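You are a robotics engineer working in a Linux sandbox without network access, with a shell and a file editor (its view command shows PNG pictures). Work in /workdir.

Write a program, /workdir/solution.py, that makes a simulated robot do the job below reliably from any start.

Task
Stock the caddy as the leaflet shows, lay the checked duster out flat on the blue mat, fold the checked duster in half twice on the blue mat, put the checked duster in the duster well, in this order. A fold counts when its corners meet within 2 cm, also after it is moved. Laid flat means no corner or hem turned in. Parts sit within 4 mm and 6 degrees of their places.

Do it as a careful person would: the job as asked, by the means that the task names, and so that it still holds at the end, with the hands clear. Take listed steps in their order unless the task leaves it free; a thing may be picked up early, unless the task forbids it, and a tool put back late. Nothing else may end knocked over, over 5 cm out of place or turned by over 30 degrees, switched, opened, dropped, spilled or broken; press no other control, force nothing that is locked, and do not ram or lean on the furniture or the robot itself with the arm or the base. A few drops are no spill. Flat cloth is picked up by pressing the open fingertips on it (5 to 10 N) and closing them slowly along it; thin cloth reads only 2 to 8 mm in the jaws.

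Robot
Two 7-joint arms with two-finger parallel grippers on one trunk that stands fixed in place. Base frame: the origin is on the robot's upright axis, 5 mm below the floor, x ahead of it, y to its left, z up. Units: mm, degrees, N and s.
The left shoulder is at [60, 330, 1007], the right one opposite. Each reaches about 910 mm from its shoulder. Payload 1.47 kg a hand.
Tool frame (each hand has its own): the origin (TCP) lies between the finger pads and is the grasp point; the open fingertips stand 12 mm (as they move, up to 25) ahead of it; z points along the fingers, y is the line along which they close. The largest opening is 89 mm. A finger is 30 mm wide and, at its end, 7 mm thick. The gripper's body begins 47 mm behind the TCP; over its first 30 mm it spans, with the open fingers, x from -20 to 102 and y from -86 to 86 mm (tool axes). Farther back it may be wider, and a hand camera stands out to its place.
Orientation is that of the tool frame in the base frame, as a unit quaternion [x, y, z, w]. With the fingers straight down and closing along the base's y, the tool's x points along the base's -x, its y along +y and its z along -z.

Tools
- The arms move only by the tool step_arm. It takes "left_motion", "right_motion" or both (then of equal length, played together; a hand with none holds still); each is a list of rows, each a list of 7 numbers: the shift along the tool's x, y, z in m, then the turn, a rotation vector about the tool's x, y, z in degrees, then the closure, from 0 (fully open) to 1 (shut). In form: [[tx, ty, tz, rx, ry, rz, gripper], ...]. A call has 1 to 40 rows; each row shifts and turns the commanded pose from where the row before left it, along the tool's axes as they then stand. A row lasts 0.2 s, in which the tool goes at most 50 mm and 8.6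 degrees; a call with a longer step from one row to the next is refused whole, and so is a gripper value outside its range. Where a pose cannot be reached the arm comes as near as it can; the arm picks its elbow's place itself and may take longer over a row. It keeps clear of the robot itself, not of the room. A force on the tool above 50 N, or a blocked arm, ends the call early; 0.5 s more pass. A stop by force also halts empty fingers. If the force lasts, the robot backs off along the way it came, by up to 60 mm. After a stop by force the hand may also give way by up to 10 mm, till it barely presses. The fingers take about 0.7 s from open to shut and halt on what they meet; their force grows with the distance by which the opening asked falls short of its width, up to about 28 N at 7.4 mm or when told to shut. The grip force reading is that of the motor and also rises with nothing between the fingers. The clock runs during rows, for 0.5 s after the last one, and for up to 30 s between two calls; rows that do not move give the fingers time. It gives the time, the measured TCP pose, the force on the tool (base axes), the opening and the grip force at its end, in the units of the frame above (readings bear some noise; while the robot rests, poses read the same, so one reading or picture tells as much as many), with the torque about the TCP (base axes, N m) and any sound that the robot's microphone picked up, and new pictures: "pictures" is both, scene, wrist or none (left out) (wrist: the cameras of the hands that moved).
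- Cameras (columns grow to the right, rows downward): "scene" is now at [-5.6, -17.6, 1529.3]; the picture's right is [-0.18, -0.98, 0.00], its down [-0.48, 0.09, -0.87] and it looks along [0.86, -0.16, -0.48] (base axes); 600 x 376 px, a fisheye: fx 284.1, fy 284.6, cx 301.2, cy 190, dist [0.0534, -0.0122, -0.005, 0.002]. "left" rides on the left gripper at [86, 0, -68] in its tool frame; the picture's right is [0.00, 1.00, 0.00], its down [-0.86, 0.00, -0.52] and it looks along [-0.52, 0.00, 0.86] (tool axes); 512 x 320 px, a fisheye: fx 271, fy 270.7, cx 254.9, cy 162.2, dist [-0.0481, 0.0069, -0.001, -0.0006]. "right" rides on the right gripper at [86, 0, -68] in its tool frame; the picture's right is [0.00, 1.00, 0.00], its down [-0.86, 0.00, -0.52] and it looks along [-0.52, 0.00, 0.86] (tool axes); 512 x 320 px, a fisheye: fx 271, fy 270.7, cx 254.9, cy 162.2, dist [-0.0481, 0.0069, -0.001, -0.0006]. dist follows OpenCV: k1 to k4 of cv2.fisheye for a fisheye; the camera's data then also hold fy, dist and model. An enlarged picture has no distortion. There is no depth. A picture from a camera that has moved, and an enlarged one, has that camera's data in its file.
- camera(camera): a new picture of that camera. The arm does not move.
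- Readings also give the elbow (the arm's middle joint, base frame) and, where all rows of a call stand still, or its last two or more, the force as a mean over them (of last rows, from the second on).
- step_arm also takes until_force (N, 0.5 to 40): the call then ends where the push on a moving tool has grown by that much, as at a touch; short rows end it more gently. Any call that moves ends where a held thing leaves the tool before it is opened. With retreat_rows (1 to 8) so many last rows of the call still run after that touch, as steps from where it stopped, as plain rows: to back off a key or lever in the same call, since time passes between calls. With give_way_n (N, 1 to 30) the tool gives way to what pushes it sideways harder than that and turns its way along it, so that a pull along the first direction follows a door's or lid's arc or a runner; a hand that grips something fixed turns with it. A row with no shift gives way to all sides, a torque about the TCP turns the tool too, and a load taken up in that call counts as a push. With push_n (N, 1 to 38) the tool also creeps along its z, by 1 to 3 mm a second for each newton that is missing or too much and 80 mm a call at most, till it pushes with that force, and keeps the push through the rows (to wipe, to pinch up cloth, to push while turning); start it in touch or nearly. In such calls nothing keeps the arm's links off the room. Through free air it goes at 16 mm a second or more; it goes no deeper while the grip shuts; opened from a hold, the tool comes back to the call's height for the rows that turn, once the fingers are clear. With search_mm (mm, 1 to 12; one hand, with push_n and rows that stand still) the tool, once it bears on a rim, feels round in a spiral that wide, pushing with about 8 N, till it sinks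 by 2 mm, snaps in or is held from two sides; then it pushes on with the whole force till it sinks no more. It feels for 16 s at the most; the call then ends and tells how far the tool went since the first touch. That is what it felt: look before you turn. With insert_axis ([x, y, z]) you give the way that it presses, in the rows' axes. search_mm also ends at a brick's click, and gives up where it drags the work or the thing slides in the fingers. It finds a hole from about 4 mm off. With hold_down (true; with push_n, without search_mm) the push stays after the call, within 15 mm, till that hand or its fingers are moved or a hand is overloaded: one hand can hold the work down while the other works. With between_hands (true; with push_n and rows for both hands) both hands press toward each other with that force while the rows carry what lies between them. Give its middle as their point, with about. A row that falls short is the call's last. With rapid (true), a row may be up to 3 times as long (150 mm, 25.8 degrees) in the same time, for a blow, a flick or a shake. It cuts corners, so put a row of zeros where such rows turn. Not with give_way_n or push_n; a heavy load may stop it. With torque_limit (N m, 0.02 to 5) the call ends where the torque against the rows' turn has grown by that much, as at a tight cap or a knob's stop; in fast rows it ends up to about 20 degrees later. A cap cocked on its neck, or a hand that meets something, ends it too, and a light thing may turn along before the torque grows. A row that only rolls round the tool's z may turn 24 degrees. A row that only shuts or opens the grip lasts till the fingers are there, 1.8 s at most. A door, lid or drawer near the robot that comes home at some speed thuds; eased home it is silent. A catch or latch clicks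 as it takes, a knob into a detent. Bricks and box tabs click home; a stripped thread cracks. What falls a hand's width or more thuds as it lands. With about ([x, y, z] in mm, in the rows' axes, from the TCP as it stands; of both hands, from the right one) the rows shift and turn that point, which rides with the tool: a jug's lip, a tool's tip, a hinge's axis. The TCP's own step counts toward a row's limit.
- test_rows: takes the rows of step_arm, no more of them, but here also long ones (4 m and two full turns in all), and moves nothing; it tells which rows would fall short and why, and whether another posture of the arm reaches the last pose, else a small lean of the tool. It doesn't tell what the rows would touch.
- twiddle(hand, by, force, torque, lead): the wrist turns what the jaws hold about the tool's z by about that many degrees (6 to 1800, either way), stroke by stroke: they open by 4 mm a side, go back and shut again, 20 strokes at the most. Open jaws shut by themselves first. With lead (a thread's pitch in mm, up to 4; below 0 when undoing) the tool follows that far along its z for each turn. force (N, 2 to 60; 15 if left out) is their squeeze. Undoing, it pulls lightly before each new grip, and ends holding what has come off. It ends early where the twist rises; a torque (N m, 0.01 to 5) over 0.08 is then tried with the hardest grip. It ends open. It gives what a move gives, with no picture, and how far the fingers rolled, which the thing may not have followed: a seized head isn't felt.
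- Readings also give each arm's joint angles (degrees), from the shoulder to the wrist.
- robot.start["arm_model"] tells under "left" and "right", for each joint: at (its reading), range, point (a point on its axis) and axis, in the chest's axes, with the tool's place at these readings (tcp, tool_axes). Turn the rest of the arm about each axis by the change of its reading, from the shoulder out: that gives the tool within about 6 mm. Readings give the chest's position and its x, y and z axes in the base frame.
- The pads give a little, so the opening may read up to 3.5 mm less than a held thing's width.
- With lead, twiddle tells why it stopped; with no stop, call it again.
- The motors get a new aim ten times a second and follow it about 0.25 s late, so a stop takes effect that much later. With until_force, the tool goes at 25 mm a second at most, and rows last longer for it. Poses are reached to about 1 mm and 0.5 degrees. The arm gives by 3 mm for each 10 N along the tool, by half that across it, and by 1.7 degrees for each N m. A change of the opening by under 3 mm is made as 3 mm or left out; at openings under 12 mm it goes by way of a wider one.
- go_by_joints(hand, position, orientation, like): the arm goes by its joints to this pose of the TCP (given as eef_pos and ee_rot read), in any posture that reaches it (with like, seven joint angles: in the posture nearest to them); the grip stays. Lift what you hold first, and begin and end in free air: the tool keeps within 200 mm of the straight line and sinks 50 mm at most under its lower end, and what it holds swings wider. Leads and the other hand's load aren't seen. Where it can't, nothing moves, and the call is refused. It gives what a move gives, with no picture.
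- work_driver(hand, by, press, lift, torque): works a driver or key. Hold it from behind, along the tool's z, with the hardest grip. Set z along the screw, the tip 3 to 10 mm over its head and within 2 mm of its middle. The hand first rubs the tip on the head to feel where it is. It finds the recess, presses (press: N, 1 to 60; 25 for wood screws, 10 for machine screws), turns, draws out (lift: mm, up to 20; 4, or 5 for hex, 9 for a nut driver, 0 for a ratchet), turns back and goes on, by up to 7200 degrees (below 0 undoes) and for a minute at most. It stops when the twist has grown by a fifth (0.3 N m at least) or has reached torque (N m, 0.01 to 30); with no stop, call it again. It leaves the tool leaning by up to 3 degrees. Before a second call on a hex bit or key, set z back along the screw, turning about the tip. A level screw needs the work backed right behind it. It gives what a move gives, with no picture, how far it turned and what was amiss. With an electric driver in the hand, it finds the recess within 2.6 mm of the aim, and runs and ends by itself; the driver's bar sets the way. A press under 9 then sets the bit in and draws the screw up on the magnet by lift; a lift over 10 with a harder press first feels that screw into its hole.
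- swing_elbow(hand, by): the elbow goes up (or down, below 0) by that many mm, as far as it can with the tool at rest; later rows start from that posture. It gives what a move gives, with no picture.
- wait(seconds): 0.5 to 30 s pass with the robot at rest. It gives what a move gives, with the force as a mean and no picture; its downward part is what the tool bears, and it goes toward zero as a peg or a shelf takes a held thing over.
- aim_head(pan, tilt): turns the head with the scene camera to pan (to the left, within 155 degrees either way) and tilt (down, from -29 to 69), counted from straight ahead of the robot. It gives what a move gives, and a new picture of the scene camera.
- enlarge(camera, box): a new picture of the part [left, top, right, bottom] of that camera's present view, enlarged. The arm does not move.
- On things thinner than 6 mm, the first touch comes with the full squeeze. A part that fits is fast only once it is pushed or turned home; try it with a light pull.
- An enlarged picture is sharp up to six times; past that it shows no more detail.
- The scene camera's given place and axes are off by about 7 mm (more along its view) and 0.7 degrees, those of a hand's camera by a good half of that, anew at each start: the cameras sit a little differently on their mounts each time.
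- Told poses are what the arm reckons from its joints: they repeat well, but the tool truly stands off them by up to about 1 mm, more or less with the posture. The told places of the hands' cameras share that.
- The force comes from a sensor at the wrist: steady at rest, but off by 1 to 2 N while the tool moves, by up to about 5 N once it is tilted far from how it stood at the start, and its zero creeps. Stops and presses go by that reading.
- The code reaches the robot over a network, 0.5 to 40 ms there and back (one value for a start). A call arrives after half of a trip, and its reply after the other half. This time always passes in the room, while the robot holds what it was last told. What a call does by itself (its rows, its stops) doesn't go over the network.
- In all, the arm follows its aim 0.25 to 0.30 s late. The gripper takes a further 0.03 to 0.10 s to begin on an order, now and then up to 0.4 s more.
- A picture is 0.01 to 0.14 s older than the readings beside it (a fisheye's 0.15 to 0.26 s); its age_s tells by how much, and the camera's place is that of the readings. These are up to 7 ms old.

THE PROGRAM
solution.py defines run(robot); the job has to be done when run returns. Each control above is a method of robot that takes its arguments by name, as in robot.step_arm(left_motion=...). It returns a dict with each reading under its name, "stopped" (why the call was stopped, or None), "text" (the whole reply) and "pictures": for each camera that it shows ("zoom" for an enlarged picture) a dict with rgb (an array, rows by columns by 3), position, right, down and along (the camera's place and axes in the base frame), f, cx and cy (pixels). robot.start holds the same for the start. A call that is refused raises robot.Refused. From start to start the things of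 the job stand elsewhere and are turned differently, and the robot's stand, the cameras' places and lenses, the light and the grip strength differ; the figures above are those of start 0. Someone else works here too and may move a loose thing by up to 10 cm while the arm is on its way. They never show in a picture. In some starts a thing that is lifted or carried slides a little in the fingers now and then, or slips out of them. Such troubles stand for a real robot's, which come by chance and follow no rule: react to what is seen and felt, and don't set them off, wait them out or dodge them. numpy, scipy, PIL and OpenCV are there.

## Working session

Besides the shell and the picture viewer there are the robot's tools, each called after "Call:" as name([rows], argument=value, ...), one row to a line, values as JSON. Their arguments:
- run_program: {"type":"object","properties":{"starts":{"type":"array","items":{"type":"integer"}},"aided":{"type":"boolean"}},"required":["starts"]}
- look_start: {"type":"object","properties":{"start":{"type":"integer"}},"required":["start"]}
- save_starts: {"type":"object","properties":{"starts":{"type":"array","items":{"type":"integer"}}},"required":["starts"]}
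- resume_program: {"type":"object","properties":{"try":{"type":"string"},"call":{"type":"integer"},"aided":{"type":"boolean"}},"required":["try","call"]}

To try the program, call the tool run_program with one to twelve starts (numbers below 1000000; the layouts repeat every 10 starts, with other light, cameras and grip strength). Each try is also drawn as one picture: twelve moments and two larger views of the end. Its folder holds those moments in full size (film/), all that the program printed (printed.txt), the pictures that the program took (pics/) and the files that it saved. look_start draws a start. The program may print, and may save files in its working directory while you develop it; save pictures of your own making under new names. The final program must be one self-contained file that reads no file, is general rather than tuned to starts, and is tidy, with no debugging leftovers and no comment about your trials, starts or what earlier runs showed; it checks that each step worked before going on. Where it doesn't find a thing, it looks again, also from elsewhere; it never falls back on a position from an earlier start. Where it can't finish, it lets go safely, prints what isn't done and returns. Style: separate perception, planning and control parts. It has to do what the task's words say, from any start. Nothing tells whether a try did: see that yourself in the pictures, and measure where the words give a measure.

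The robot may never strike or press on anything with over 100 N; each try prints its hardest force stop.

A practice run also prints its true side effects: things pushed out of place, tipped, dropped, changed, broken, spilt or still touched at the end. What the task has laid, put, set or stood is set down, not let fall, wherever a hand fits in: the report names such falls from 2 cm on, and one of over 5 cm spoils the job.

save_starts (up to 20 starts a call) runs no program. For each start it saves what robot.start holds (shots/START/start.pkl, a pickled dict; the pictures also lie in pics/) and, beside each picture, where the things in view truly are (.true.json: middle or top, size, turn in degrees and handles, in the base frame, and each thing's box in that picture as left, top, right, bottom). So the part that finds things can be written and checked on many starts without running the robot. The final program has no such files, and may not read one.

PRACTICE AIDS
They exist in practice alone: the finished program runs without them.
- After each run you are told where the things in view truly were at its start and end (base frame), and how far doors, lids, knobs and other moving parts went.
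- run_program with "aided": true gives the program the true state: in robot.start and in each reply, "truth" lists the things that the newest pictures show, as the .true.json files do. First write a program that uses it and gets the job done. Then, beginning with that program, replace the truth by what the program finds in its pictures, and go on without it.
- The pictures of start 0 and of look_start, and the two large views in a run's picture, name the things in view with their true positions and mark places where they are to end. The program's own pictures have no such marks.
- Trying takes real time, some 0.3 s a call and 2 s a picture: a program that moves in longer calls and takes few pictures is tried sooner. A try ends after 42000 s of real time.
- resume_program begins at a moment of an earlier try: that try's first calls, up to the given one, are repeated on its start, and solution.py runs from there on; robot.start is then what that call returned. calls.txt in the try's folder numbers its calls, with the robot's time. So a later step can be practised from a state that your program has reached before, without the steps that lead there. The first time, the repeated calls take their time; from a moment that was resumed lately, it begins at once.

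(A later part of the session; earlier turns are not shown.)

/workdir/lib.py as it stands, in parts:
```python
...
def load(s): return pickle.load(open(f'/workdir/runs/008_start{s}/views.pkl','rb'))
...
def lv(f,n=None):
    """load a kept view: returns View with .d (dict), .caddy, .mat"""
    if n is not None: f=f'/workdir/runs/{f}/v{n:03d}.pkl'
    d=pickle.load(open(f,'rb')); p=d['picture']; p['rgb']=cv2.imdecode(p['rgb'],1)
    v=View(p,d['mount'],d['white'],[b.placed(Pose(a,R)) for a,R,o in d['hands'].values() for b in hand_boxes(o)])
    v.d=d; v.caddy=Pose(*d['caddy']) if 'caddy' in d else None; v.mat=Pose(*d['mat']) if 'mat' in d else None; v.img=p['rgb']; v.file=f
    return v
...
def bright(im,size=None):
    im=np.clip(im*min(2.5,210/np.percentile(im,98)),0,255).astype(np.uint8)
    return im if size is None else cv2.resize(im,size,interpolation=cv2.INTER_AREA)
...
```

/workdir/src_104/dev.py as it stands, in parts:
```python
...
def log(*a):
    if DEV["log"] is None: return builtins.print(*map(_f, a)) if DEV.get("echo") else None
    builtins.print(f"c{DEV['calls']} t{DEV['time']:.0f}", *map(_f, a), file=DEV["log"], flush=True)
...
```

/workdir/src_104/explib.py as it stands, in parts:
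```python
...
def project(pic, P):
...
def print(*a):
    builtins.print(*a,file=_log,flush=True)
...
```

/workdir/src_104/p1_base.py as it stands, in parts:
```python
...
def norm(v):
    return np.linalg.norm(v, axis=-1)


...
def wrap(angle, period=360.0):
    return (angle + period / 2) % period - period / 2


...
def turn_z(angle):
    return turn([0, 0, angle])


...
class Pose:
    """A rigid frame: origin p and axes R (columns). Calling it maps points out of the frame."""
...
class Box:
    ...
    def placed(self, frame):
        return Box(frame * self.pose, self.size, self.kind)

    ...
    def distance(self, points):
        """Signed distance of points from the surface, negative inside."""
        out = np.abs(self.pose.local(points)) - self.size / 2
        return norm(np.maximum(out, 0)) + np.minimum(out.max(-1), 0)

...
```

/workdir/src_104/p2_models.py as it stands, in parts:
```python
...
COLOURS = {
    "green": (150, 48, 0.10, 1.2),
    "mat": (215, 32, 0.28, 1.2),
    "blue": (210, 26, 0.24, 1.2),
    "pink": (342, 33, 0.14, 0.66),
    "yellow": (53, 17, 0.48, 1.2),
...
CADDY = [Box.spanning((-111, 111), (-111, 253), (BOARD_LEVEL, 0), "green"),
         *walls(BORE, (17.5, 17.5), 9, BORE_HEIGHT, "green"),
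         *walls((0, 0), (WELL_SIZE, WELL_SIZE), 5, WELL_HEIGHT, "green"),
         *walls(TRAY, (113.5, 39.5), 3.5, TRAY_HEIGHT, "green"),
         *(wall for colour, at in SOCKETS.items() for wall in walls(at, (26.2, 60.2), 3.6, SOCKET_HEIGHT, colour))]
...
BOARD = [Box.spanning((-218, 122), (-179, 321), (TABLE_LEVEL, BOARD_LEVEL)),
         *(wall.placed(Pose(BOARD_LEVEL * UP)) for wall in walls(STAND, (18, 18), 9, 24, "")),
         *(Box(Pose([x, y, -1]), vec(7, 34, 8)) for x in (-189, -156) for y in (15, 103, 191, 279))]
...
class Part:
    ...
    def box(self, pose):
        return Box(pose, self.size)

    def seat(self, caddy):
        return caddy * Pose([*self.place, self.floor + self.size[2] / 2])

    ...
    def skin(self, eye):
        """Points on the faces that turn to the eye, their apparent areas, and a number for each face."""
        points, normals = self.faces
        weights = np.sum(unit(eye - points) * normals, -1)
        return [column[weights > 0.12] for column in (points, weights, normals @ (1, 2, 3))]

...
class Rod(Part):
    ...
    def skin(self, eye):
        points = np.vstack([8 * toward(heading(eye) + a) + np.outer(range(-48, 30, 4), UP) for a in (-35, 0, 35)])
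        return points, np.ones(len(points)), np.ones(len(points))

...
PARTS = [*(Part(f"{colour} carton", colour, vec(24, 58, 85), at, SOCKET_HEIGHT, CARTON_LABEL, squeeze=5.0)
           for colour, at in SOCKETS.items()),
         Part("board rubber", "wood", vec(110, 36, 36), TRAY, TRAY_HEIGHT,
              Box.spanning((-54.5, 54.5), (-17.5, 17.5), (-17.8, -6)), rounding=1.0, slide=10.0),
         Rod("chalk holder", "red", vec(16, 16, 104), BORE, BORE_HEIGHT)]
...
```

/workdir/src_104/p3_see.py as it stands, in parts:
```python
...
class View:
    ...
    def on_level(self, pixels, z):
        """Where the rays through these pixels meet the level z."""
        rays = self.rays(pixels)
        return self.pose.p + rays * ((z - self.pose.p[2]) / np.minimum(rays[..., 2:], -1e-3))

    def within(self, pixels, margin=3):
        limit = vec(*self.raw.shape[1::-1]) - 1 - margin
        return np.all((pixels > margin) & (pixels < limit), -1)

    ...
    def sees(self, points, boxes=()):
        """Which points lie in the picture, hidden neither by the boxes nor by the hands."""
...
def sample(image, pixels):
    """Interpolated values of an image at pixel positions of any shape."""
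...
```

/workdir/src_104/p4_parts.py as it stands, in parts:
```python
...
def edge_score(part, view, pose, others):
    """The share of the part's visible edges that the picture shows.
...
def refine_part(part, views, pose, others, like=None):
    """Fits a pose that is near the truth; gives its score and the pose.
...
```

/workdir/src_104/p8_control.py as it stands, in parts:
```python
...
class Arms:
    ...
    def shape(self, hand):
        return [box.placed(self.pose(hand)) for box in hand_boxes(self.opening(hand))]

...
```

```bash
cd /workdir && cat src/p8_control.py; cat runs/109_start131/log.txt | cut -c1-220 | head -80
```

```text
# ======================================================================================
# Control: arms and cameras
# ======================================================================================

ROW_TIME, ROWS_PER_CALL, ROW_TURN = 0.2, 40, 8.0


def closure_for(opening):
    return float(np.clip(1 - opening / MAX_OPENING, 0, 1))


def as_path(poses):
    return poses if isinstance(poses, list) else [poses]


class Arms:
    """Moves the hands through tool poses given in the base frame."""

    def __init__(self, robot):
        self.robot, self.state = robot, dict(robot.start)
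        self.closure = {hand: 1.0 if self.state[f"{hand}_grip_force"] > 5 else closure_for(self.opening(hand))
                        for hand in HANDS}
        self.aims = {}

    def pose(self, hand):
        return Pose(self.state[f"{hand}_eef_pos"], Rotation.from_quat(self.state[f"{hand}_ee_rot"]).as_matrix())

    def opening(self, hand):
        return float(self.state[f"{hand}_opening"])

    def force(self, hand):
        return vec(*self.state[f"{hand}_ft_force"])

    def holds(self, hand):
        return self.closure[hand] == 1 and self.opening(hand) > 0.6

    def shape(self, hand):
        return [box.placed(self.pose(hand)) for box in hand_boxes(self.opening(hand))]

    def coordinates(self, hand):
        """Where the next rows begin: under a load that bends the arm, this is its last aim and not its reading."""
        roll = self.state[f"{hand}_joint angles"][6] * (1 if hand == "left" else -1)
        return tool_coordinates(hand, self.aims.pop(hand, self.pose(hand)), roll)

    def play(self, rows, **options):
        """Runs rows for one hand or both; gives the reason if they were stopped."""
        for first in range(0, max(map(len, rows.values())), ROWS_PER_CALL):
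            motions = {f"{hand}_motion": np.array(r[first:first + ROWS_PER_CALL], float).tolist()
                       for hand, r in rows.items()}
            self.state.update(self.robot.step_arm(**motions, **options))
            if self.state["stopped"]:
                if "as much as was asked" not in self.state["stopped"]: log("   STOPPED:", self.state["stopped"][:150], [self.force(h) for h in rows])  # DEV
                return self.state["stopped"]
        return None

    def rows_along(self, paths, speed):
        """Rows that lead the hands through their waypoints in step with each other."""
        knots = {hand: np.array([self.coordinates(hand), *(tool_coordinates(hand, pose) for pose in path)])
                 for hand, path in paths.items()}
        for knot in knots.values():
            for last, this in zip(knot, knot[1:]):
                this[3] -= 360 * np.trunc((this[3] - last[3]) / 305)
        legs = np.array([np.diff(k, axis=0) for k in knots.values()])
        lengths = np.maximum(norm(legs[..., :3]) / (speed * ROW_TIME),
                             (np.abs(legs[..., 3]) + norm(legs[..., 4:])) / ROW_TURN).max(0)
        times = np.r_[0, np.cumsum(lengths + 1e-6)]
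        ticks = np.linspace(0, times[-1], int(np.ceil(times[-1])) + 1)
        rows = {}
        for hand, knot in knots.items():
            poses = [tool_pose(c[:3], c[3], c[4:]) for c in np.array([np.interp(ticks, times, k) for k in knot.T]).T]
            steps = [a.inverse() * b for a, b in zip(poses, poses[1:])]
            rows[hand] = [[*s.p / 1000, *Rotation.from_matrix(s.R).as_rotvec(degrees=True), self.closure[hand]]
                          for s in steps]
        return rows

    def still(self, hand, count):
        return [[0] * 6 + [self.closure[hand]]] * count

    def move(self, paths, speed=230, settle=2, loaded=False):
        """Moves through free air; each hand is given a pose or a list of them, and leans where it must."""
        paths = {hand: [within_reach(hand, pose) for pose in as_path(path)] for hand, path in paths.items()}
        rows = self.rows_along(paths, speed)
        stopped = self.play({hand: r + self.still(hand, settle) for hand, r in rows.items()})
        if stopped:
            raise Trouble(f"a move was {stopped}")
        for hand, path in paths.items():
            miss, twist = norm(self.pose(hand).p - path[-1].p), angle_between(self.pose(hand).R, path[-1].R)
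            if miss > 3 + 9 * loaded or twist > 1.5 + loaded: log("   off", hand, tool_coordinates(hand, path[-1]), miss, twist, spare_reach(hand, path[-1]), self.state[f"{hand}_joint angles"], [l for l in self.state["text"].split("\n") if not l.startswith(("left_", "right_", "time", "chest", "head")) and "allow a turn" not in l][:2])  # DEV
            if miss > 25 or twist > 8:
                raise Trouble(f"the {hand} hand fell short of its aim")
            if loaded:
                self.aims[hand] = path[-1]

    def travel(self, paths, settle=2):
        """Moves hands that are not tied to each other, in an order that keeps the arms apart."""
        paths = {hand: as_path(path) for hand, path in paths.items()}
        for group in moving_order({hand: self.pose(hand) for hand in HANDS}, paths):
            self.move({hand: paths[hand] for hand in group}, settle=settle)

    def park(self, poses):
        """Moves to these poses, high over the table, and there restores a posture that has drifted."""
        for attempt in range(2):
            try:
                self.travel(poses)
            except Trouble:
                if attempt:
                    raise
            for hand, pose in poses.items():
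                joints = self.state[f"{hand}_joint angles"]
                if joints[1] < 0 or abs(joints[2]) > 30 or joints[5] < 0:
                    self.swing(hand, pose, PARKED_JOINTS)
            if all(norm(self.pose(hand).p - pose.p) < 25 for hand, pose in poses.items()):
                return

    def swing(self, hand, pose, like):
        """Goes to a pose by way of the joints, into the posture that is nearest to like; tells whether it got there."""
        before = self.state[f"{hand}_joint angles"]  # DEV
        self.aims.pop(hand, None)
        with contextlib.suppress(self.robot.Refused):
            self.state.update(self.robot.go_by_joints(hand=hand, position=pose.p.tolist(), like=like,
                                                      orientation=Rotation.from_matrix(pose.R).as_quat().tolist()))
        log("   restore", hand, np.round(before), np.round(self.state[f"{hand}_joint angles"]), self.state["stopped"])  # DEV
        return norm(self.pose(hand).p - pose.p) < 25

    def touch(self, hand, path, force, speed=25):
        """Moves slowly toward a pose, or through a list of them, until the hand meets this force; tells whether it did."""
        return bool(self.play(self.rows_along({hand: as_path(path)}, speed), until_force=force))

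    def grip(self, openings, rows=1):
        """Sets the openings of the hands, spread over so many rows."""
        ramps = {hand: np.linspace(self.closure[hand], closure_for(width), rows + 1)[1:]
                 for hand, width in openings.items()}
        self.closure.update({hand: ramp[-1] for hand, ramp in ramps.items()})
        return self.play({hand: [[0] * 6 + [c] for c in ramp] for hand, ramp in ramps.items()})

    def firm_up(self, hands):
        """Shuts the fingers anew where they have halted on something that has since given way."""
        slack = [hand for hand in hands if self.holds(hand) and self.state[f"{hand}_grip_force"] < 9]
        if slack:
            self.play({hand: [[0] * 6 + [closure_for(self.opening(hand) + 3.5)], *self.still(hand, 2)] for hand in slack})
            log("firmed", [(self.opening(h), self.state[f"{h}_grip_force"]) for h in slack])  # DEV

    def move_and_grip(self, paths, opening, speed):
        """Follows short paths while the fingers go evenly to this opening."""
        rows = {hand: np.array(r) for hand, r in self.rows_along(paths, speed).items()}
        for hand, r in rows.items():
            r[:, 6] = np.linspace(self.closure[hand], closure_for(opening), len(r) + 1)[1:]
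            self.closure[hand] = closure_for(opening)
        return self.play({hand: [*r, *self.still(hand, 3)] for hand, r in rows.items()})

    def lift(self, hands, height, speed):
        """Raises the hands from where they are, whatever they hold."""
        if hands:
            paths = {hand: [within_reach(hand, self.pose(hand).shifted(height * UP))] for hand in hands}
            self.play(self.rows_along(paths, speed))

    def play_pressing(self, rows, force):
        """Runs rows while the hands keep pressing down with this force."""
        return self.play(rows, push_n=force, insert_axis=unit(-sum(self.pose(hand).R[2] for hand in rows)).tolist())

    def press(self, hands, force, rows=9):
        """Lets the hands sink the last few mm until they press with this force."""
        self.play_pressing({hand: self.still(hand, rows) for hand in hands}, force)

    def wipe(self, paths, force):
        """Follows level paths with the fingertips pressed down."""
        rows = {hand: self.still(hand, 3) + r + self.still(hand, 2) for hand, r in self.rows_along(paths, 45).items()}
        if self.play_pressing(rows, force):
            raise Trouble("a sliding hand was stopped")

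    def press_and_grip(self, shifts, force, opening):
        """Presses the fingertips down and brings them slowly to this opening, while each hand moves by its shift."""
        count, rows = 1 + int(max(abs(self.opening(hand) - opening) for hand in shifts) / 3.5), {}
        for hand, shift in shifts.items():
            step = self.pose(hand).R.T @ shift / count / 1000
            ramp = np.linspace(self.closure[hand], closure_for(opening), count + 1)[1:]
            rows[hand] = self.still(hand, 4) + [[*step, 0, 0, 0, closure] for closure in ramp]
            self.closure[hand] = ramp[-1]
            rows[hand] += self.still(hand, 2)
        return self.play_pressing(rows, force)


class Cameras:
    """Takes enlarged pictures and keeps what is known of each camera's mounting error and colour cast."""

    def __init__(self, robot, arms):
        self.robot, self.arms = robot, arms
        self.mounts = {name: np.zeros(6) for name in ("scene", *HANDS)}
        self.whites, self.lenses, self.places = {}, {}, {}
        for hand in HANDS:
            picture = robot.start["pictures"].get(hand) or robot.camera(camera=hand)["pictures"][hand]
            self.lenses[hand], self.places[hand] = picture, arms.pose(hand).inverse() * told_pose(picture)

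    def aim_head(self, pan, tilt):
        self.lenses["scene"] = self.robot.aim_head(pan=pan, tilt=tilt)["pictures"]["scene"]
        self.places["scene"] = told_pose(self.lenses["scene"])

    def look(self, name, target, radius):
        """An enlarged view of what lies within radius of target."""
        lens = self.lenses[name]
        local = (self.arms.pose(name) * self.places[name] if name in HANDS else self.places[name]).local(target)
        size = vec(*lens["rgb"].shape[1::-1])
        half = np.clip(lens["f"] * np.arctan2(radius, norm(local)), size[0] / 12, size[1] / 2)
        middle = np.clip(fisheye_pixel(lens, local), half, size - half)
        box = [int(round(v)) for v in (*(middle - half), *(middle + half))]
        picture = self.robot.enlarge(camera=name, box=box)["pictures"]["zoom"]
        view = View(picture, self.mounts[name], screens=[box for hand in HANDS for box in self.arms.shape(hand)])
        view.balance(self.whites.setdefault(name, white_point(view)))
        keep_view(name, picture, view, self)  # DEV
        return view
c2 t8    restore left [ 16.  27. -64.  74.  24.  93. -44.] [-28.  16.  -1.  75.   0.  89. -30.] None
c3 t10    restore right [ 15.  24. -59.  76.  20.  92. -41.] [-29.  15.   0.  76.   0.  89. -28.] None
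c17 t30 hands [0.92 0.96] {scene:[0. 0. 0. 0. 0. 0.] left:[ -5.   -0.2 -10.2   0.3   0.1  -0.7] right:[ 0.4  4.4  0.5 -0.  -0.5  0.1]} [ 1.  -1.7  0.2  0.6] [-2.5 -0.4  0.2 -0.3]
c19 t39    restore left [-161.  -32.  106.   73.   31.   96.  -48.] [-29.  16.  -1.  75.   0.  89. -30.] None
c20 t41    restore right [ 13.  22. -55.  76.  18.  91. -40.] [-28.  15.  -0.  76.   0.  89. -29.] None
c22 t41 head 0.89 [ 4.8 10.4 11.1  0.2 -0.3 -0.2]
c24 t42 caddy [-2.5  0.4  0. ] -0.65 0.92
c26 t42 STOCK 14 [-1.5 -1.3  0.2  0. ] blue:0.95/3.6 pink:0.97/3.3 yellow:0.87/13.4 white:0.93/3.8 wood:0.87/3.3 red:0.84/3.8
c29 t61 inspect 16 blue carton 0.83 [-1.  -0.3 -1.6] yaw 1.1 tilt 1/0
c29 t61 pick left 58.00 [2.4 0.  6.1] [-4.  19.1 -0.9] [-5.  17.9 -1.6] [ 76.  214.5  42.5]
c31 t69    at [ 0.3  0.7 -0.1] 0.22 [-0.6  0.   0.8]
c33 t72    held 58.40 16.00 [-0.4  0.  -0.3]
c35 t77    hold 17 0.64 [-6.2  0.7  8.6] 3.04 true [-1.3 -0.5  2.1] yaw 0.3 tilt 1/1 seen 8.4
c37 t90    lowered [ 0.  -0.4 -0.5] [-0.7 -0.2 -0.2] False
c42 t98 caddy [-0.1 -0.1  0. ] -0.04 0.95
c44 t98 STOCK 20 [-1.5 -1.3  0.2  0. ] blue:0.89S/1.0 pink:0.97/3.3 yellow:0.92/13.3 white:0.87/4.0 wood:0.89/3.2 red:0.84/3.7
c47 t103 inspect 22 pink carton 0.98 [-1.5  0.5 -1.9] yaw 0.0 tilt 0/0
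c47 t103 pick left 58.00 [0. 0. 0.] [-5.  12.  -0.6] [-5. 12. -1.] [ 24.  214.5  42.5]
c49 t111    at [-0.3  1.4 -0.2] 0.31 [-0.4 -0.3  0.3]
c51 t116    held 58.00 17.00 [-0.7 -0.1 -0.9]
c53 t119    hold 23 0.99 [ 1.   0.3 -1.6] 0.30 true [-2.3 -1.1 -3. ] yaw 0.3 tilt 0/1 seen 2.5
c55 t124    lowered [-0.5  0.2  0.2] [-0.4  0.  -0.5] False
c60 t133 caddy [-0.4 -0.   0. ] -0.03 0.94
c61 t133 STOCK 25 [-1.5 -1.3  0.2  0. ] blue:0.82S/1.3 pink:0.89S/2.4 yellow:0.93/13.3 white:0.91/3.8 wood:0.89/3.2 red:0.84/3.8
c64 t139 inspect 27 yellow carton 0.75 [-0.7 -1.5 -1.8] yaw 0.9 tilt 2/0
c66 t153 inspect 28 yellow carton 0.80 [-0.6 -0.3  0.6] yaw -0.3 tilt 0/0
c66 t153 pick left 58.00 [ 0.   0.  -6.1] [-5.3  0.   0.5] [-5. -0.  0.] [-28.  214.5  42.5]
c68 t166    at [ 0.3 -0.4 -1.4] 0.25 [-0.4  0.3  0.1]
c70 t170    held 58.00 15.90 [-0.3  0.  -1. ]
c72 t174    hold 29 0.99 [-1.   0.8  0.7] 0.14 true [-1.  -0.6  0.4] yaw -0.0 tilt 0/1 seen 2.4
c74 t178    lowered [ 0.4  0.9 20. ] [ 0.2 -0.1 -1.2] True
c75 t182    lowered [ 0.1 -0.7 -0.2] [2.1 1.7 1.9] False
c80 t189 caddy [-0.9 -0.1  0. ] 0.09 0.95
c81 t189 STOCK 31 [-1.5 -1.3  0.2  0. ] blue:0.87S/1.9 pink:0.77S/2.1 yellow:0.96S/3.0 white:0.90/3.8 wood:0.88/3.2 red:0.85/3.8
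c84 t194 inspect 33 white carton 0.94 [-1.4 -0.5 -1.8] yaw 0.6 tilt 1/0
c84 t194 pick left 58.00 [ 0.   0.  -6.1] [-4.4  0.5  0.4] [-5. -0.  0.] [-80.  214.5  42.5]
c86 t202    at [ 0.6  0.1 -0. ] 0.15 [-0.3  0.2 -0.1]
c88 t206    held 58.40 15.90 [-0.3  0.1 -1.1]
c90 t208    hold 34 0.93 [-0.5  0.5 -2. ] 0.73 true [-1.1 -0.5 -2.3] yaw 0.8 tilt 0/1 seen 1.5
c92 t214    lowered [ 0.2  0.7 -0.6] [ 0.1 -0.4 -0.9] False
c97 t221 caddy [-1.   0.1  0. ] 0.10 0.93
c100 t221 STOCK 38 [-1.5 -1.3  0.2  0. ] blue:0.84S/1.9 pink:0.77S/2.1 yellow:0.98S/3.0 white:0.72/734.8(t85/0) wood:0.88/3.1 red:0.84/3.8
c100 t221 TROUBLE <run_path>.Trouble: the white carton cannot be gripped where it lies
c102 t263 caddy [-1.  0.  0.] 0.09 0.82
c105 t263 STOCK 42 [-1.5 -1.3  0.2  0. ] blue:0.85S/1.9 pink:0.77S/2.1 yellow:0.59S/3.0 white:0.76/734.8(t85/0) wood:0.89/3.1 red:0.84/3.8
c105 t263 TROUBLE <run_path>.Trouble: the white carton cannot be gripped where it lies
c107 t307 caddy [-1.  0.  0.] 0.08 0.81
c110 t307 STOCK 46 [-1.5 -1.3  0.2  0. ] blue:0.84S/1.9 pink:0.76S/2.1 yellow:0.59S/3.0 white:0.76/735.4(t85/0) wood:0.89/3.1 red:0.84/3.8
c110 t307 TROUBLE <run_path>.Trouble: the white carton cannot be gripped where it lies
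c112 t331 caddy [-1.  0.  0.] 0.09 0.81
c115 t331 STOCK 50 [-1.5 -1.3  0.2  0. ] blue:0.84S/1.9 pink:0.76S/2.1 yellow:0.59S/3.0 white:0.76/734.6(t85/0) wood:0.89/3.1 red:0.84/3.8
c115 t331 TROUBLE <run_path>.Trouble: the white carton cannot be gripped where it lies
c117 t374 caddy [-1.  0.  0.] 0.09 0.81
c120 t374 STOCK 54 [-1.5 -1.3  0.2  0. ] blue:0.85S/1.9 pink:0.77S/2.1 yellow:0.59S/3.0 white:0.75/734.8(t85/0) wood:0.88/3.0 red:0.84/3.8
c120 t374 TROUBLE <run_path>.Trouble: the white carton cannot be gripped where it lies
c122 t419 caddy [-1.  0.  0.] 0.08 0.82
c125 t419 STOCK 58 [-1.5 -1.3  0.2  0. ] blue:0.83S/1.9 pink:0.76S/2.1 yellow:0.59S/3.0 white:0.76/735.6(t84/0) wood:0.89/3.1 red:0.85/3.8
c125 t419 TROUBLE <run_path>.Trouble: the white carton cannot be gripped where it lies
c127 t465 caddy [-1.  0.  0.] 0.08 0.83
c130 t465 STOCK 62 [-1.5 -1.3  0.2  0. ] blue:0.84S/1.9 pink:0.77S/2.1 yellow:0.59S/3.0 white:0.77/735.0(t85/0) wood:0.90/3.0 red:0.83/3.8
c130 t465 TROUBLE <run_path>.Trouble: the white carton cannot be gripped where it lies
c132 t490 caddy [-1.   0.1  0. ] 0.08 0.82
c135 t490 STOCK 66 [-1.5 -1.3  0.2  0. ] blue:0.84S/1.9 pink:0.77S/2.1 yellow:0.59S/3.0 white:0.77/735.1(t85/0) wood:0.90/3.0 red:0.83/3.8
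c135 t490 TROUBLE <run_path>.Trouble: the white carton cannot be gripped where it lies
c137 t515 caddy [-1.  0.  0.] 0.09 0.81
c140 t515 STOCK 70 [-1.5 -1.3  0.2  0. ] blue:0.84S/1.9 pink:0.77S/2.1 yellow:0.59S/3.0 white:0.77/735.2(t85/0) wood:0.88/3.0 red:0.84/3.8
c143 t534 inspect 72 board rubber 0.84 [-0.6 -1.7 -3.1] yaw 0.3 tilt 2/0
c143 t534 pick left 36.00 [7.9 0.  7.2] [-107.9   -2.2  -11.1] [-5. 12. -1.] [ 45.3 137.2  28. ]
c145 t544    at [ 0.3 -1.   0.3] 0.33 [-0.2  0.6 -0.6]
c147 t548    held 36.00 27.60 [-0.1  0.3 -1.9]
c149 t553    hold 73 0.84 [-2.   0.8 -1.9] 0.50 true [ 1.1  0.2 -3. ] yaw -0.3 tilt 0/2 seen 2.0
c151 t564    lowered [ 0.3  0.7 -1.2] [-0.6  0.6 -0.7] False
c156 t572 caddy [-0.9  0.1  0. ] 0.09 0.80
c159 t572 STOCK 77 [-1.5 -1.3  0.2  0. ] blue:0.82S/1.8 pink:0.80S/1.8 yellow:0.58S/2.9 white:0.75/734.6(t85/0) wood:0.90S/2.2 red:0.85/3.7
c162 t619 inspect 79 chalk holder 0.46 [ 2.5 -1.1 -1.7] yaw -1.4 tilt 5/0
c164 t626 inspect 80 chalk holder 0.53 [-0.9  0.4 -2.2] yaw -0.4 tilt 1/0
c164 t626 TROUBLE <run_path>.Trouble: the chalk holder is not where it was
c166 t634 caddy [-1.   0.1  0. ] 0.11 0.82
c166 t634 STOCK 81 [-2.5 -1.2  0.2  0.1] blue:0.82S/1.9 pink:0.80S/2.0 yellow:0.58S/3.0 white:0.55S/3.1 wood:0.89S/2.3 red:0.84/3.8
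c169 t647 inspect 83 chalk holder 0.48 [ 3.3 -1.1 -1.6] yaw -1.3 tilt 6/0
```

```bash
cd /workdir && ls runs | awk -F_ '{print $1}' | uniq -c | tail -30 | tr '\n' ' '; df -h . | tail -1; cat > tmp/cs.py <<'E'
import sys; sys.path.insert(0,'/workdir')
from lib import *
# colour statistics of the seated parts in the last 'tile' view, and of the parts in the 'above' views
def stats(v,part,pose,ob):
    local,w,faces=part.skin(pose.local(v.pose.p))
    w=w*np.interp(w,(0.3,0.65),(0.05,1))*v.sees(pose(local),ob)
    marked=part.mark.distance(local)<1 if part.mark else np.zeros(len(local),bool)
    w=w*~marked
    if w.sum()<8: return None
    px=v.project(pose(local)); h=wrap(v.hue[px[:,1].astype(int).clip(0,v.hue.shape[0]-1),px[:,0].astype(int).clip(0,v.hue.shape[1]-1)]-COLOURS[part.colour][0]); s=sample(v.saturation,px); val=sample(v.value,px)
    return dict(h=h[w>0],s=s[w>0],v=val[w>0],w=w[w>0])
out=[]
for run in sorted(glob.glob('/workdir/runs/*')):
    r=os.path.basename(run)
    if not os.path.exists(run+'/log.txt'): continue
    L=open(run+'/log.txt').read().splitlines()
    S=[l for l in L if ' STOCK ' in l]
    if len(S)<5 or int(r[:3])<80: continue
    n=int(S[min(6,len(S)-1)].split()[3])
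    try:
        while True:
            v=lv(r,n)
            if v.within(v.project(PARTS[0].seat(v.caddy).p)) and v.within(v.project(v.caddy([0,-100,0]))): break
            n-=1
    except Exception as e: continue
    P={p:p.seat(v.caddy) for p in PARTS}
    for part in PARTS:
        ob=[b.placed(v.caddy) for b in CADDY+BOARD]+[p.box(q) for p,q in P.items() if p is not part]
        if f'{part.colour}:' not in S[min(6,len(S)-1)]: continue
        sc,pose=refine_part(part,[v],P[part],ob,like=P[part])
        e=edge_score(part,v,pose,ob)
        st=stats(v,part,pose,ob)
        if st and e>0.7: out.append((r,n,'scene',part.colour,sc,e,st))
    for l in L:
        if ' inspect ' in l:
            w=l.split(); n=int(w[3]); part=[p for p in PARTS if p.name==w[4]+' '+w[5]][0]
            try: v=lv(r,n)
            except Exception: continue
            T=[t for t in v.d['truth'] if t['name'].split()[-1]==part.name.split()[-1]]
            c=v.on_level(v.centre,v.caddy.p[2]+30)
            if not T: continue
            t=min(T,key=lambda t:norm(v.project(np.array(t['centre']))-v.centre))
            if t['tilt']>3: continue
            pose=Pose(t['centre'],turn_z(t['yaw']+90)); ob=[b.placed(v.caddy) for b in CADDY+BOARD]
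            sc,pose=refine_part(part,[v],pose,ob,like=pose); e=edge_score(part,v,pose,ob); st=stats(v,part,pose,ob)
            if st and e>0.6: out.append((r,n,v.d['name'],part.colour,sc,e,st))
pickle.dump(out,open('/workdir/tmp/cs.pkl','wb'))
print(len(out),len({o[0] for o in out}))
E
time python3 tmp/cs.py
```

```text
      1 080       1 081       1 082       1 083       1 084       1 085       1 086       1 087       3 088       1 089      10 090       1 091       1 092       1 093      10 094       1 095       1 096      12 097       1 098       1 099       1 100       1 101       1 102       1 103      12 104       1 105       1 106       1 107       1 108      12 109 /dev/vda        252G   15G   67G  18% /
678 56
real	0m44.312s
user	0m42.112s
sys	0m0.664s
```

```bash
cd /workdir && cat > tmp/cs2.py <<'E'
import pickle,numpy as np
out=pickle.load(open('/workdir/tmp/cs.pkl','rb'))
def wq(x,w,q):
    o=np.argsort(x); c=np.cumsum(w[o])/w.sum(); return x[o][np.searchsorted(c,q)]
for col in ('blue','pink','yellow','white','wood','red'):
  for cam in ('scene','hand'):
    O=[o for o in out if o[3]==col and (o[2]=='scene')==(cam=='scene')]
    A=np.array([[*wq(o[6]['h'],o[6]['w'],[.2,.5,.8]),*wq(o[6]['s'],o[6]['w'],[.2,.5,.8]),o[4]/o[5],o[4]] for o in O])
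    np.set_printoptions(precision=2,suppress=True,linewidth=200)
    print(col,cam,len(O),'hue20 min',np.sort(A[:,0])[:3].round(),'med',np.median(A[:,1]).round(),'hue80 max',np.sort(A[:,2])[-3:].round(),'| sat20 min',np.sort(A[:,3])[:3],'med',np.median(A[:,4]).round(2),'sat80 max',np.sort(A[:,5])[-3:],'| col',np.sort(A[:,6])[:4],[O[i][0][4:]+':'+str(O[i][1]) for i in np.argsort(A[:,6])[:2]])
E
python3 tmp/cs2.py
```

```text
blue scene 56 hue20 min [-7. -7. -7.] med 0.0 hue80 max [23. 23. 24.] | sat20 min [0.38 0.39 0.4 ] med 0.55 sat80 max [0.64 0.66 0.67] | col [0.78 0.82 0.83 0.83] ['start114:45', 'start74:44']
blue hand 65 hue20 min [-7. -7. -5.] med 1.0 hue80 max [ 8.  9. 10.] | sat20 min [0.45 0.48 0.49] med 0.58 sat80 max [0.65 0.68 0.69] | col [0.76 0.77 0.8  0.82] ['start114:16', 'start74:16']
pink scene 56 hue20 min [-20. -19. -17.] med -3.0 hue80 max [37. 37. 38.] | sat20 min [0.29 0.29 0.31] med 0.4 sat80 max [0.64 0.65 0.65] | col [0.73 0.74 0.76 0.76] ['start80:41', 'start81:44']
pink hand 56 hue20 min [-17. -16. -16.] med -7.0 hue80 max [ 5.  7. 15.] | sat20 min [0.34 0.34 0.34] med 0.41 sat80 max [0.46 0.48 0.48] | col [0.97 0.97 0.97 0.97] ['start71:20', 'start81:22']
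yellow scene 56 hue20 min [-8. -8. -8.] med -2.0 hue80 max [5. 5. 6.] | sat20 min [0.54 0.55 0.55] med 0.71 sat80 max [0.86 0.88 0.89] | col [0.93 0.93 0.94 0.94] ['start93:41', 'start99:45']
yellow hand 60 hue20 min [-9. -7. -7.] med -2.0 hue80 max [5. 6. 6.] | sat20 min [0.58 0.58 0.6 ] med 0.72 sat80 max [0.83 0.85 0.86] | col [0.95 0.95 0.95 0.96] ['start141:31', 'start70:29']
white scene 55 hue20 min [-87. -79. -79.] med 34.0 hue80 max [ 48.  48. 155.] | sat20 min [0.01 0.02 0.02] med 0.12 sat80 max [0.25 0.27 0.29] | col [0.53 0.63 0.72 0.73] ['start131:43', 'start101:41']
white hand 56 hue20 min [-108.  -89.  -88.] med 18.0 hue80 max [62. 69. 76.] | sat20 min [0.   0.   0.01] med 0.02 sat80 max [0.07 0.09 0.1 ] | col [0.97 0.97 0.97 0.97] ['start81:32', 'start135:26']
wood scene 50 hue20 min [-7. -5. -5.] med 2.0 hue80 max [ 9.  9. 10.] | sat20 min [0.44 0.45 0.45] med 0.52 sat80 max [0.7  0.71 0.71] | col [0.81 0.82 0.82 0.87] ['start124:44', 'start115:40']
wood hand 40 hue20 min [-9. -9. -8.] med -1.0 hue80 max [7. 7. 8.] | sat20 min [0.4  0.42 0.42] med 0.51 sat80 max [0.63 0.63 0.66] | col [0.93 0.94 0.94 0.94] ['start118:46', 'start111:35']
red scene 36 hue20 min [-5. -5. -4.] med 6.0 hue80 max [15. 16. 17.] | sat20 min [0.68 0.68 0.71] med 0.79 sat80 max [0.9  0.9  0.97] | col [0.86 0.87 0.87 0.87] ['start122:46', 'start93:41']
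red hand 92 hue20 min [-7. -7. -6.] med 14.0 hue80 max [34. 36. 42.] | sat20 min [0.26 0.33 0.35] med 0.74 sat80 max [0.88 0.9  0.91] | col [0.47 0.48 0.48 0.5 ] ['start89:54', 'start131:79']
```

```bash
cd /workdir && cat > tmp/cs3.py <<'E'
import sys; sys.path.insert(0,'/workdir')
from lib import *
out=pickle.load(open('/workdir/tmp/cs.pkl','rb'))
def wq(x,w,q):
    o=np.argsort(x); c=np.cumsum(w[o])/w.sum(); return x[o][np.searchsorted(c,q)]
O=sorted([o for o in out if o[3]=='red' and o[2]!='scene'],key=lambda o:o[4])
print(np.round([o[4] for o in O],2))
ims=[]
for o in O[:12]:
    v=lv(o[0],o[1]); s=o[6]
    print(o[0],o[1],o[2],round(o[4],2),round(o[5],2),wq(s['h'],s['w'],[.2,.5,.8]),wq(s['s'],s['w'],[.2,.5,.8]),wq(s['v'],s['w'],[.2,.5,.8]),v.d['white'])
    ims.append(bright(v.rgb,(300,300)))
cv2.imwrite('/workdir/tmp/a.png',np.vstack([np.hstack(ims[i:i+4]) for i in (0,4,8)])[...,::-1])
E
python3 tmp/cs3.py; grep -h "inspect.*chalk" runs/{097,104,109}_*/log.txt | awk '{print $7}' | sort | tr '\n' ' '
```

```text
[0.46 0.47 0.47 0.48 0.48 0.48 0.48 0.48 0.48 0.48 0.49 0.52 0.52 0.52 0.53 0.54 0.54 0.54 0.54 0.54 0.54 0.55 0.56 0.58 0.58 0.6  0.61 0.61 0.61 0.61 0.62 0.63 0.63
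 0.63 0.64 0.64 0.64 0.64 0.65 0.67 0.67 0.68 0.68 0.69 0.7  0.7  0.7  0.71 0.71 0.72 0.72 0.72 0.73 0.73 0.73 0.74 0.74 0.74 0.74 0.75 0.75 0.76 0.76 0.77 0.77 0.77
 0.78 0.78 0.78 0.78 0.78 0.78 0.78 0.78 0.79 0.79 0.79 0.79 0.79 0.8  0.8  0.8  0.8  0.8  0.81 0.82 0.83 0.83 0.84 0.85 0.86 0.86]
109_start131 79 left 0.46 0.97 [16.01 21.68 25.03] [0.71 0.82 0.85] [106.43 124.19 136.62] [0.98 1.04 0.98]
109_start131 87 left 0.47 0.92 [16.37 20.36 25.02] [0.75 0.82 0.87] [101.92 121.72 130.62] [0.98 1.04 0.98]
094_start89 54 left 0.47 1.0 [-3.01  3.89 20.96] [0.33 0.56 0.69] [53.11 68.78 80.62] [1.01 1.04 0.96]
109_start131 98 left 0.48 0.95 [16.64 20.78 24.61] [0.72 0.82 0.86] [102.51 118.02 128.98] [0.98 1.04 0.98]
109_start131 83 left 0.48 0.94 [16.03 20.78 25.15] [0.74 0.82 0.85] [111.53 126.2  138.59] [0.98 1.04 0.98]
094_start89 53 left 0.48 1.0 [-4.44  2.12 32.93] [0.26 0.55 0.71] [ 58.21  81.23 104.67] [1.01 1.04 0.96]
109_start131 118 left 0.48 0.96 [16.2  21.08 24.76] [0.72 0.8  0.84] [113.13 131.22 143.8 ] [0.98 1.04 0.98]
109_start131 111 left 0.48 0.92 [16.36 19.74 24.77] [0.73 0.83 0.85] [104.45 122.26 135.13] [0.98 1.04 0.98]
109_start131 105 left 0.48 0.96 [16.64 20.7  24.76] [0.74 0.83 0.87] [ 98.73 119.81 129.6 ] [0.98 1.04 0.98]
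109_start131 125 left 0.48 0.95 [16.67 20.69 24.62] [0.74 0.83 0.86] [110.37 125.46 139.17] [0.98 1.04 0.98]
109_start131 91 left 0.49 0.96 [16.39 21.13 24.85] [0.71 0.82 0.85] [110.84 127.95 140.14] [0.98 1.04 0.98]
109_start131 88 left 0.52 0.94 [11.49 19.88 23.55] [0.7  0.75 0.79] [80.18 92.1  97.87] [0.98 1.04 0.98]
0.44 0.45 0.46 0.46 0.47 0.48 0.48 0.48 0.48 0.50 0.50 0.50 0.51 0.51 0.51 0.52 0.52 0.53 0.69 0.69 0.71 0.71 0.71 0.71 0.73 0.73 0.73 0.74 0.74 0.74 0.75 0.75 0.75 0.76 0.78 0.78 0.79 0.79 0.79 0.80 0.80 0.80 0.81 0.81 0.81 0.82 0.82 0.82 0.83 0.83 0.83 0.83 0.83 0.84 0.84 0.84 0.84 0.85 0.85 0.85 0.86 0.87 
```

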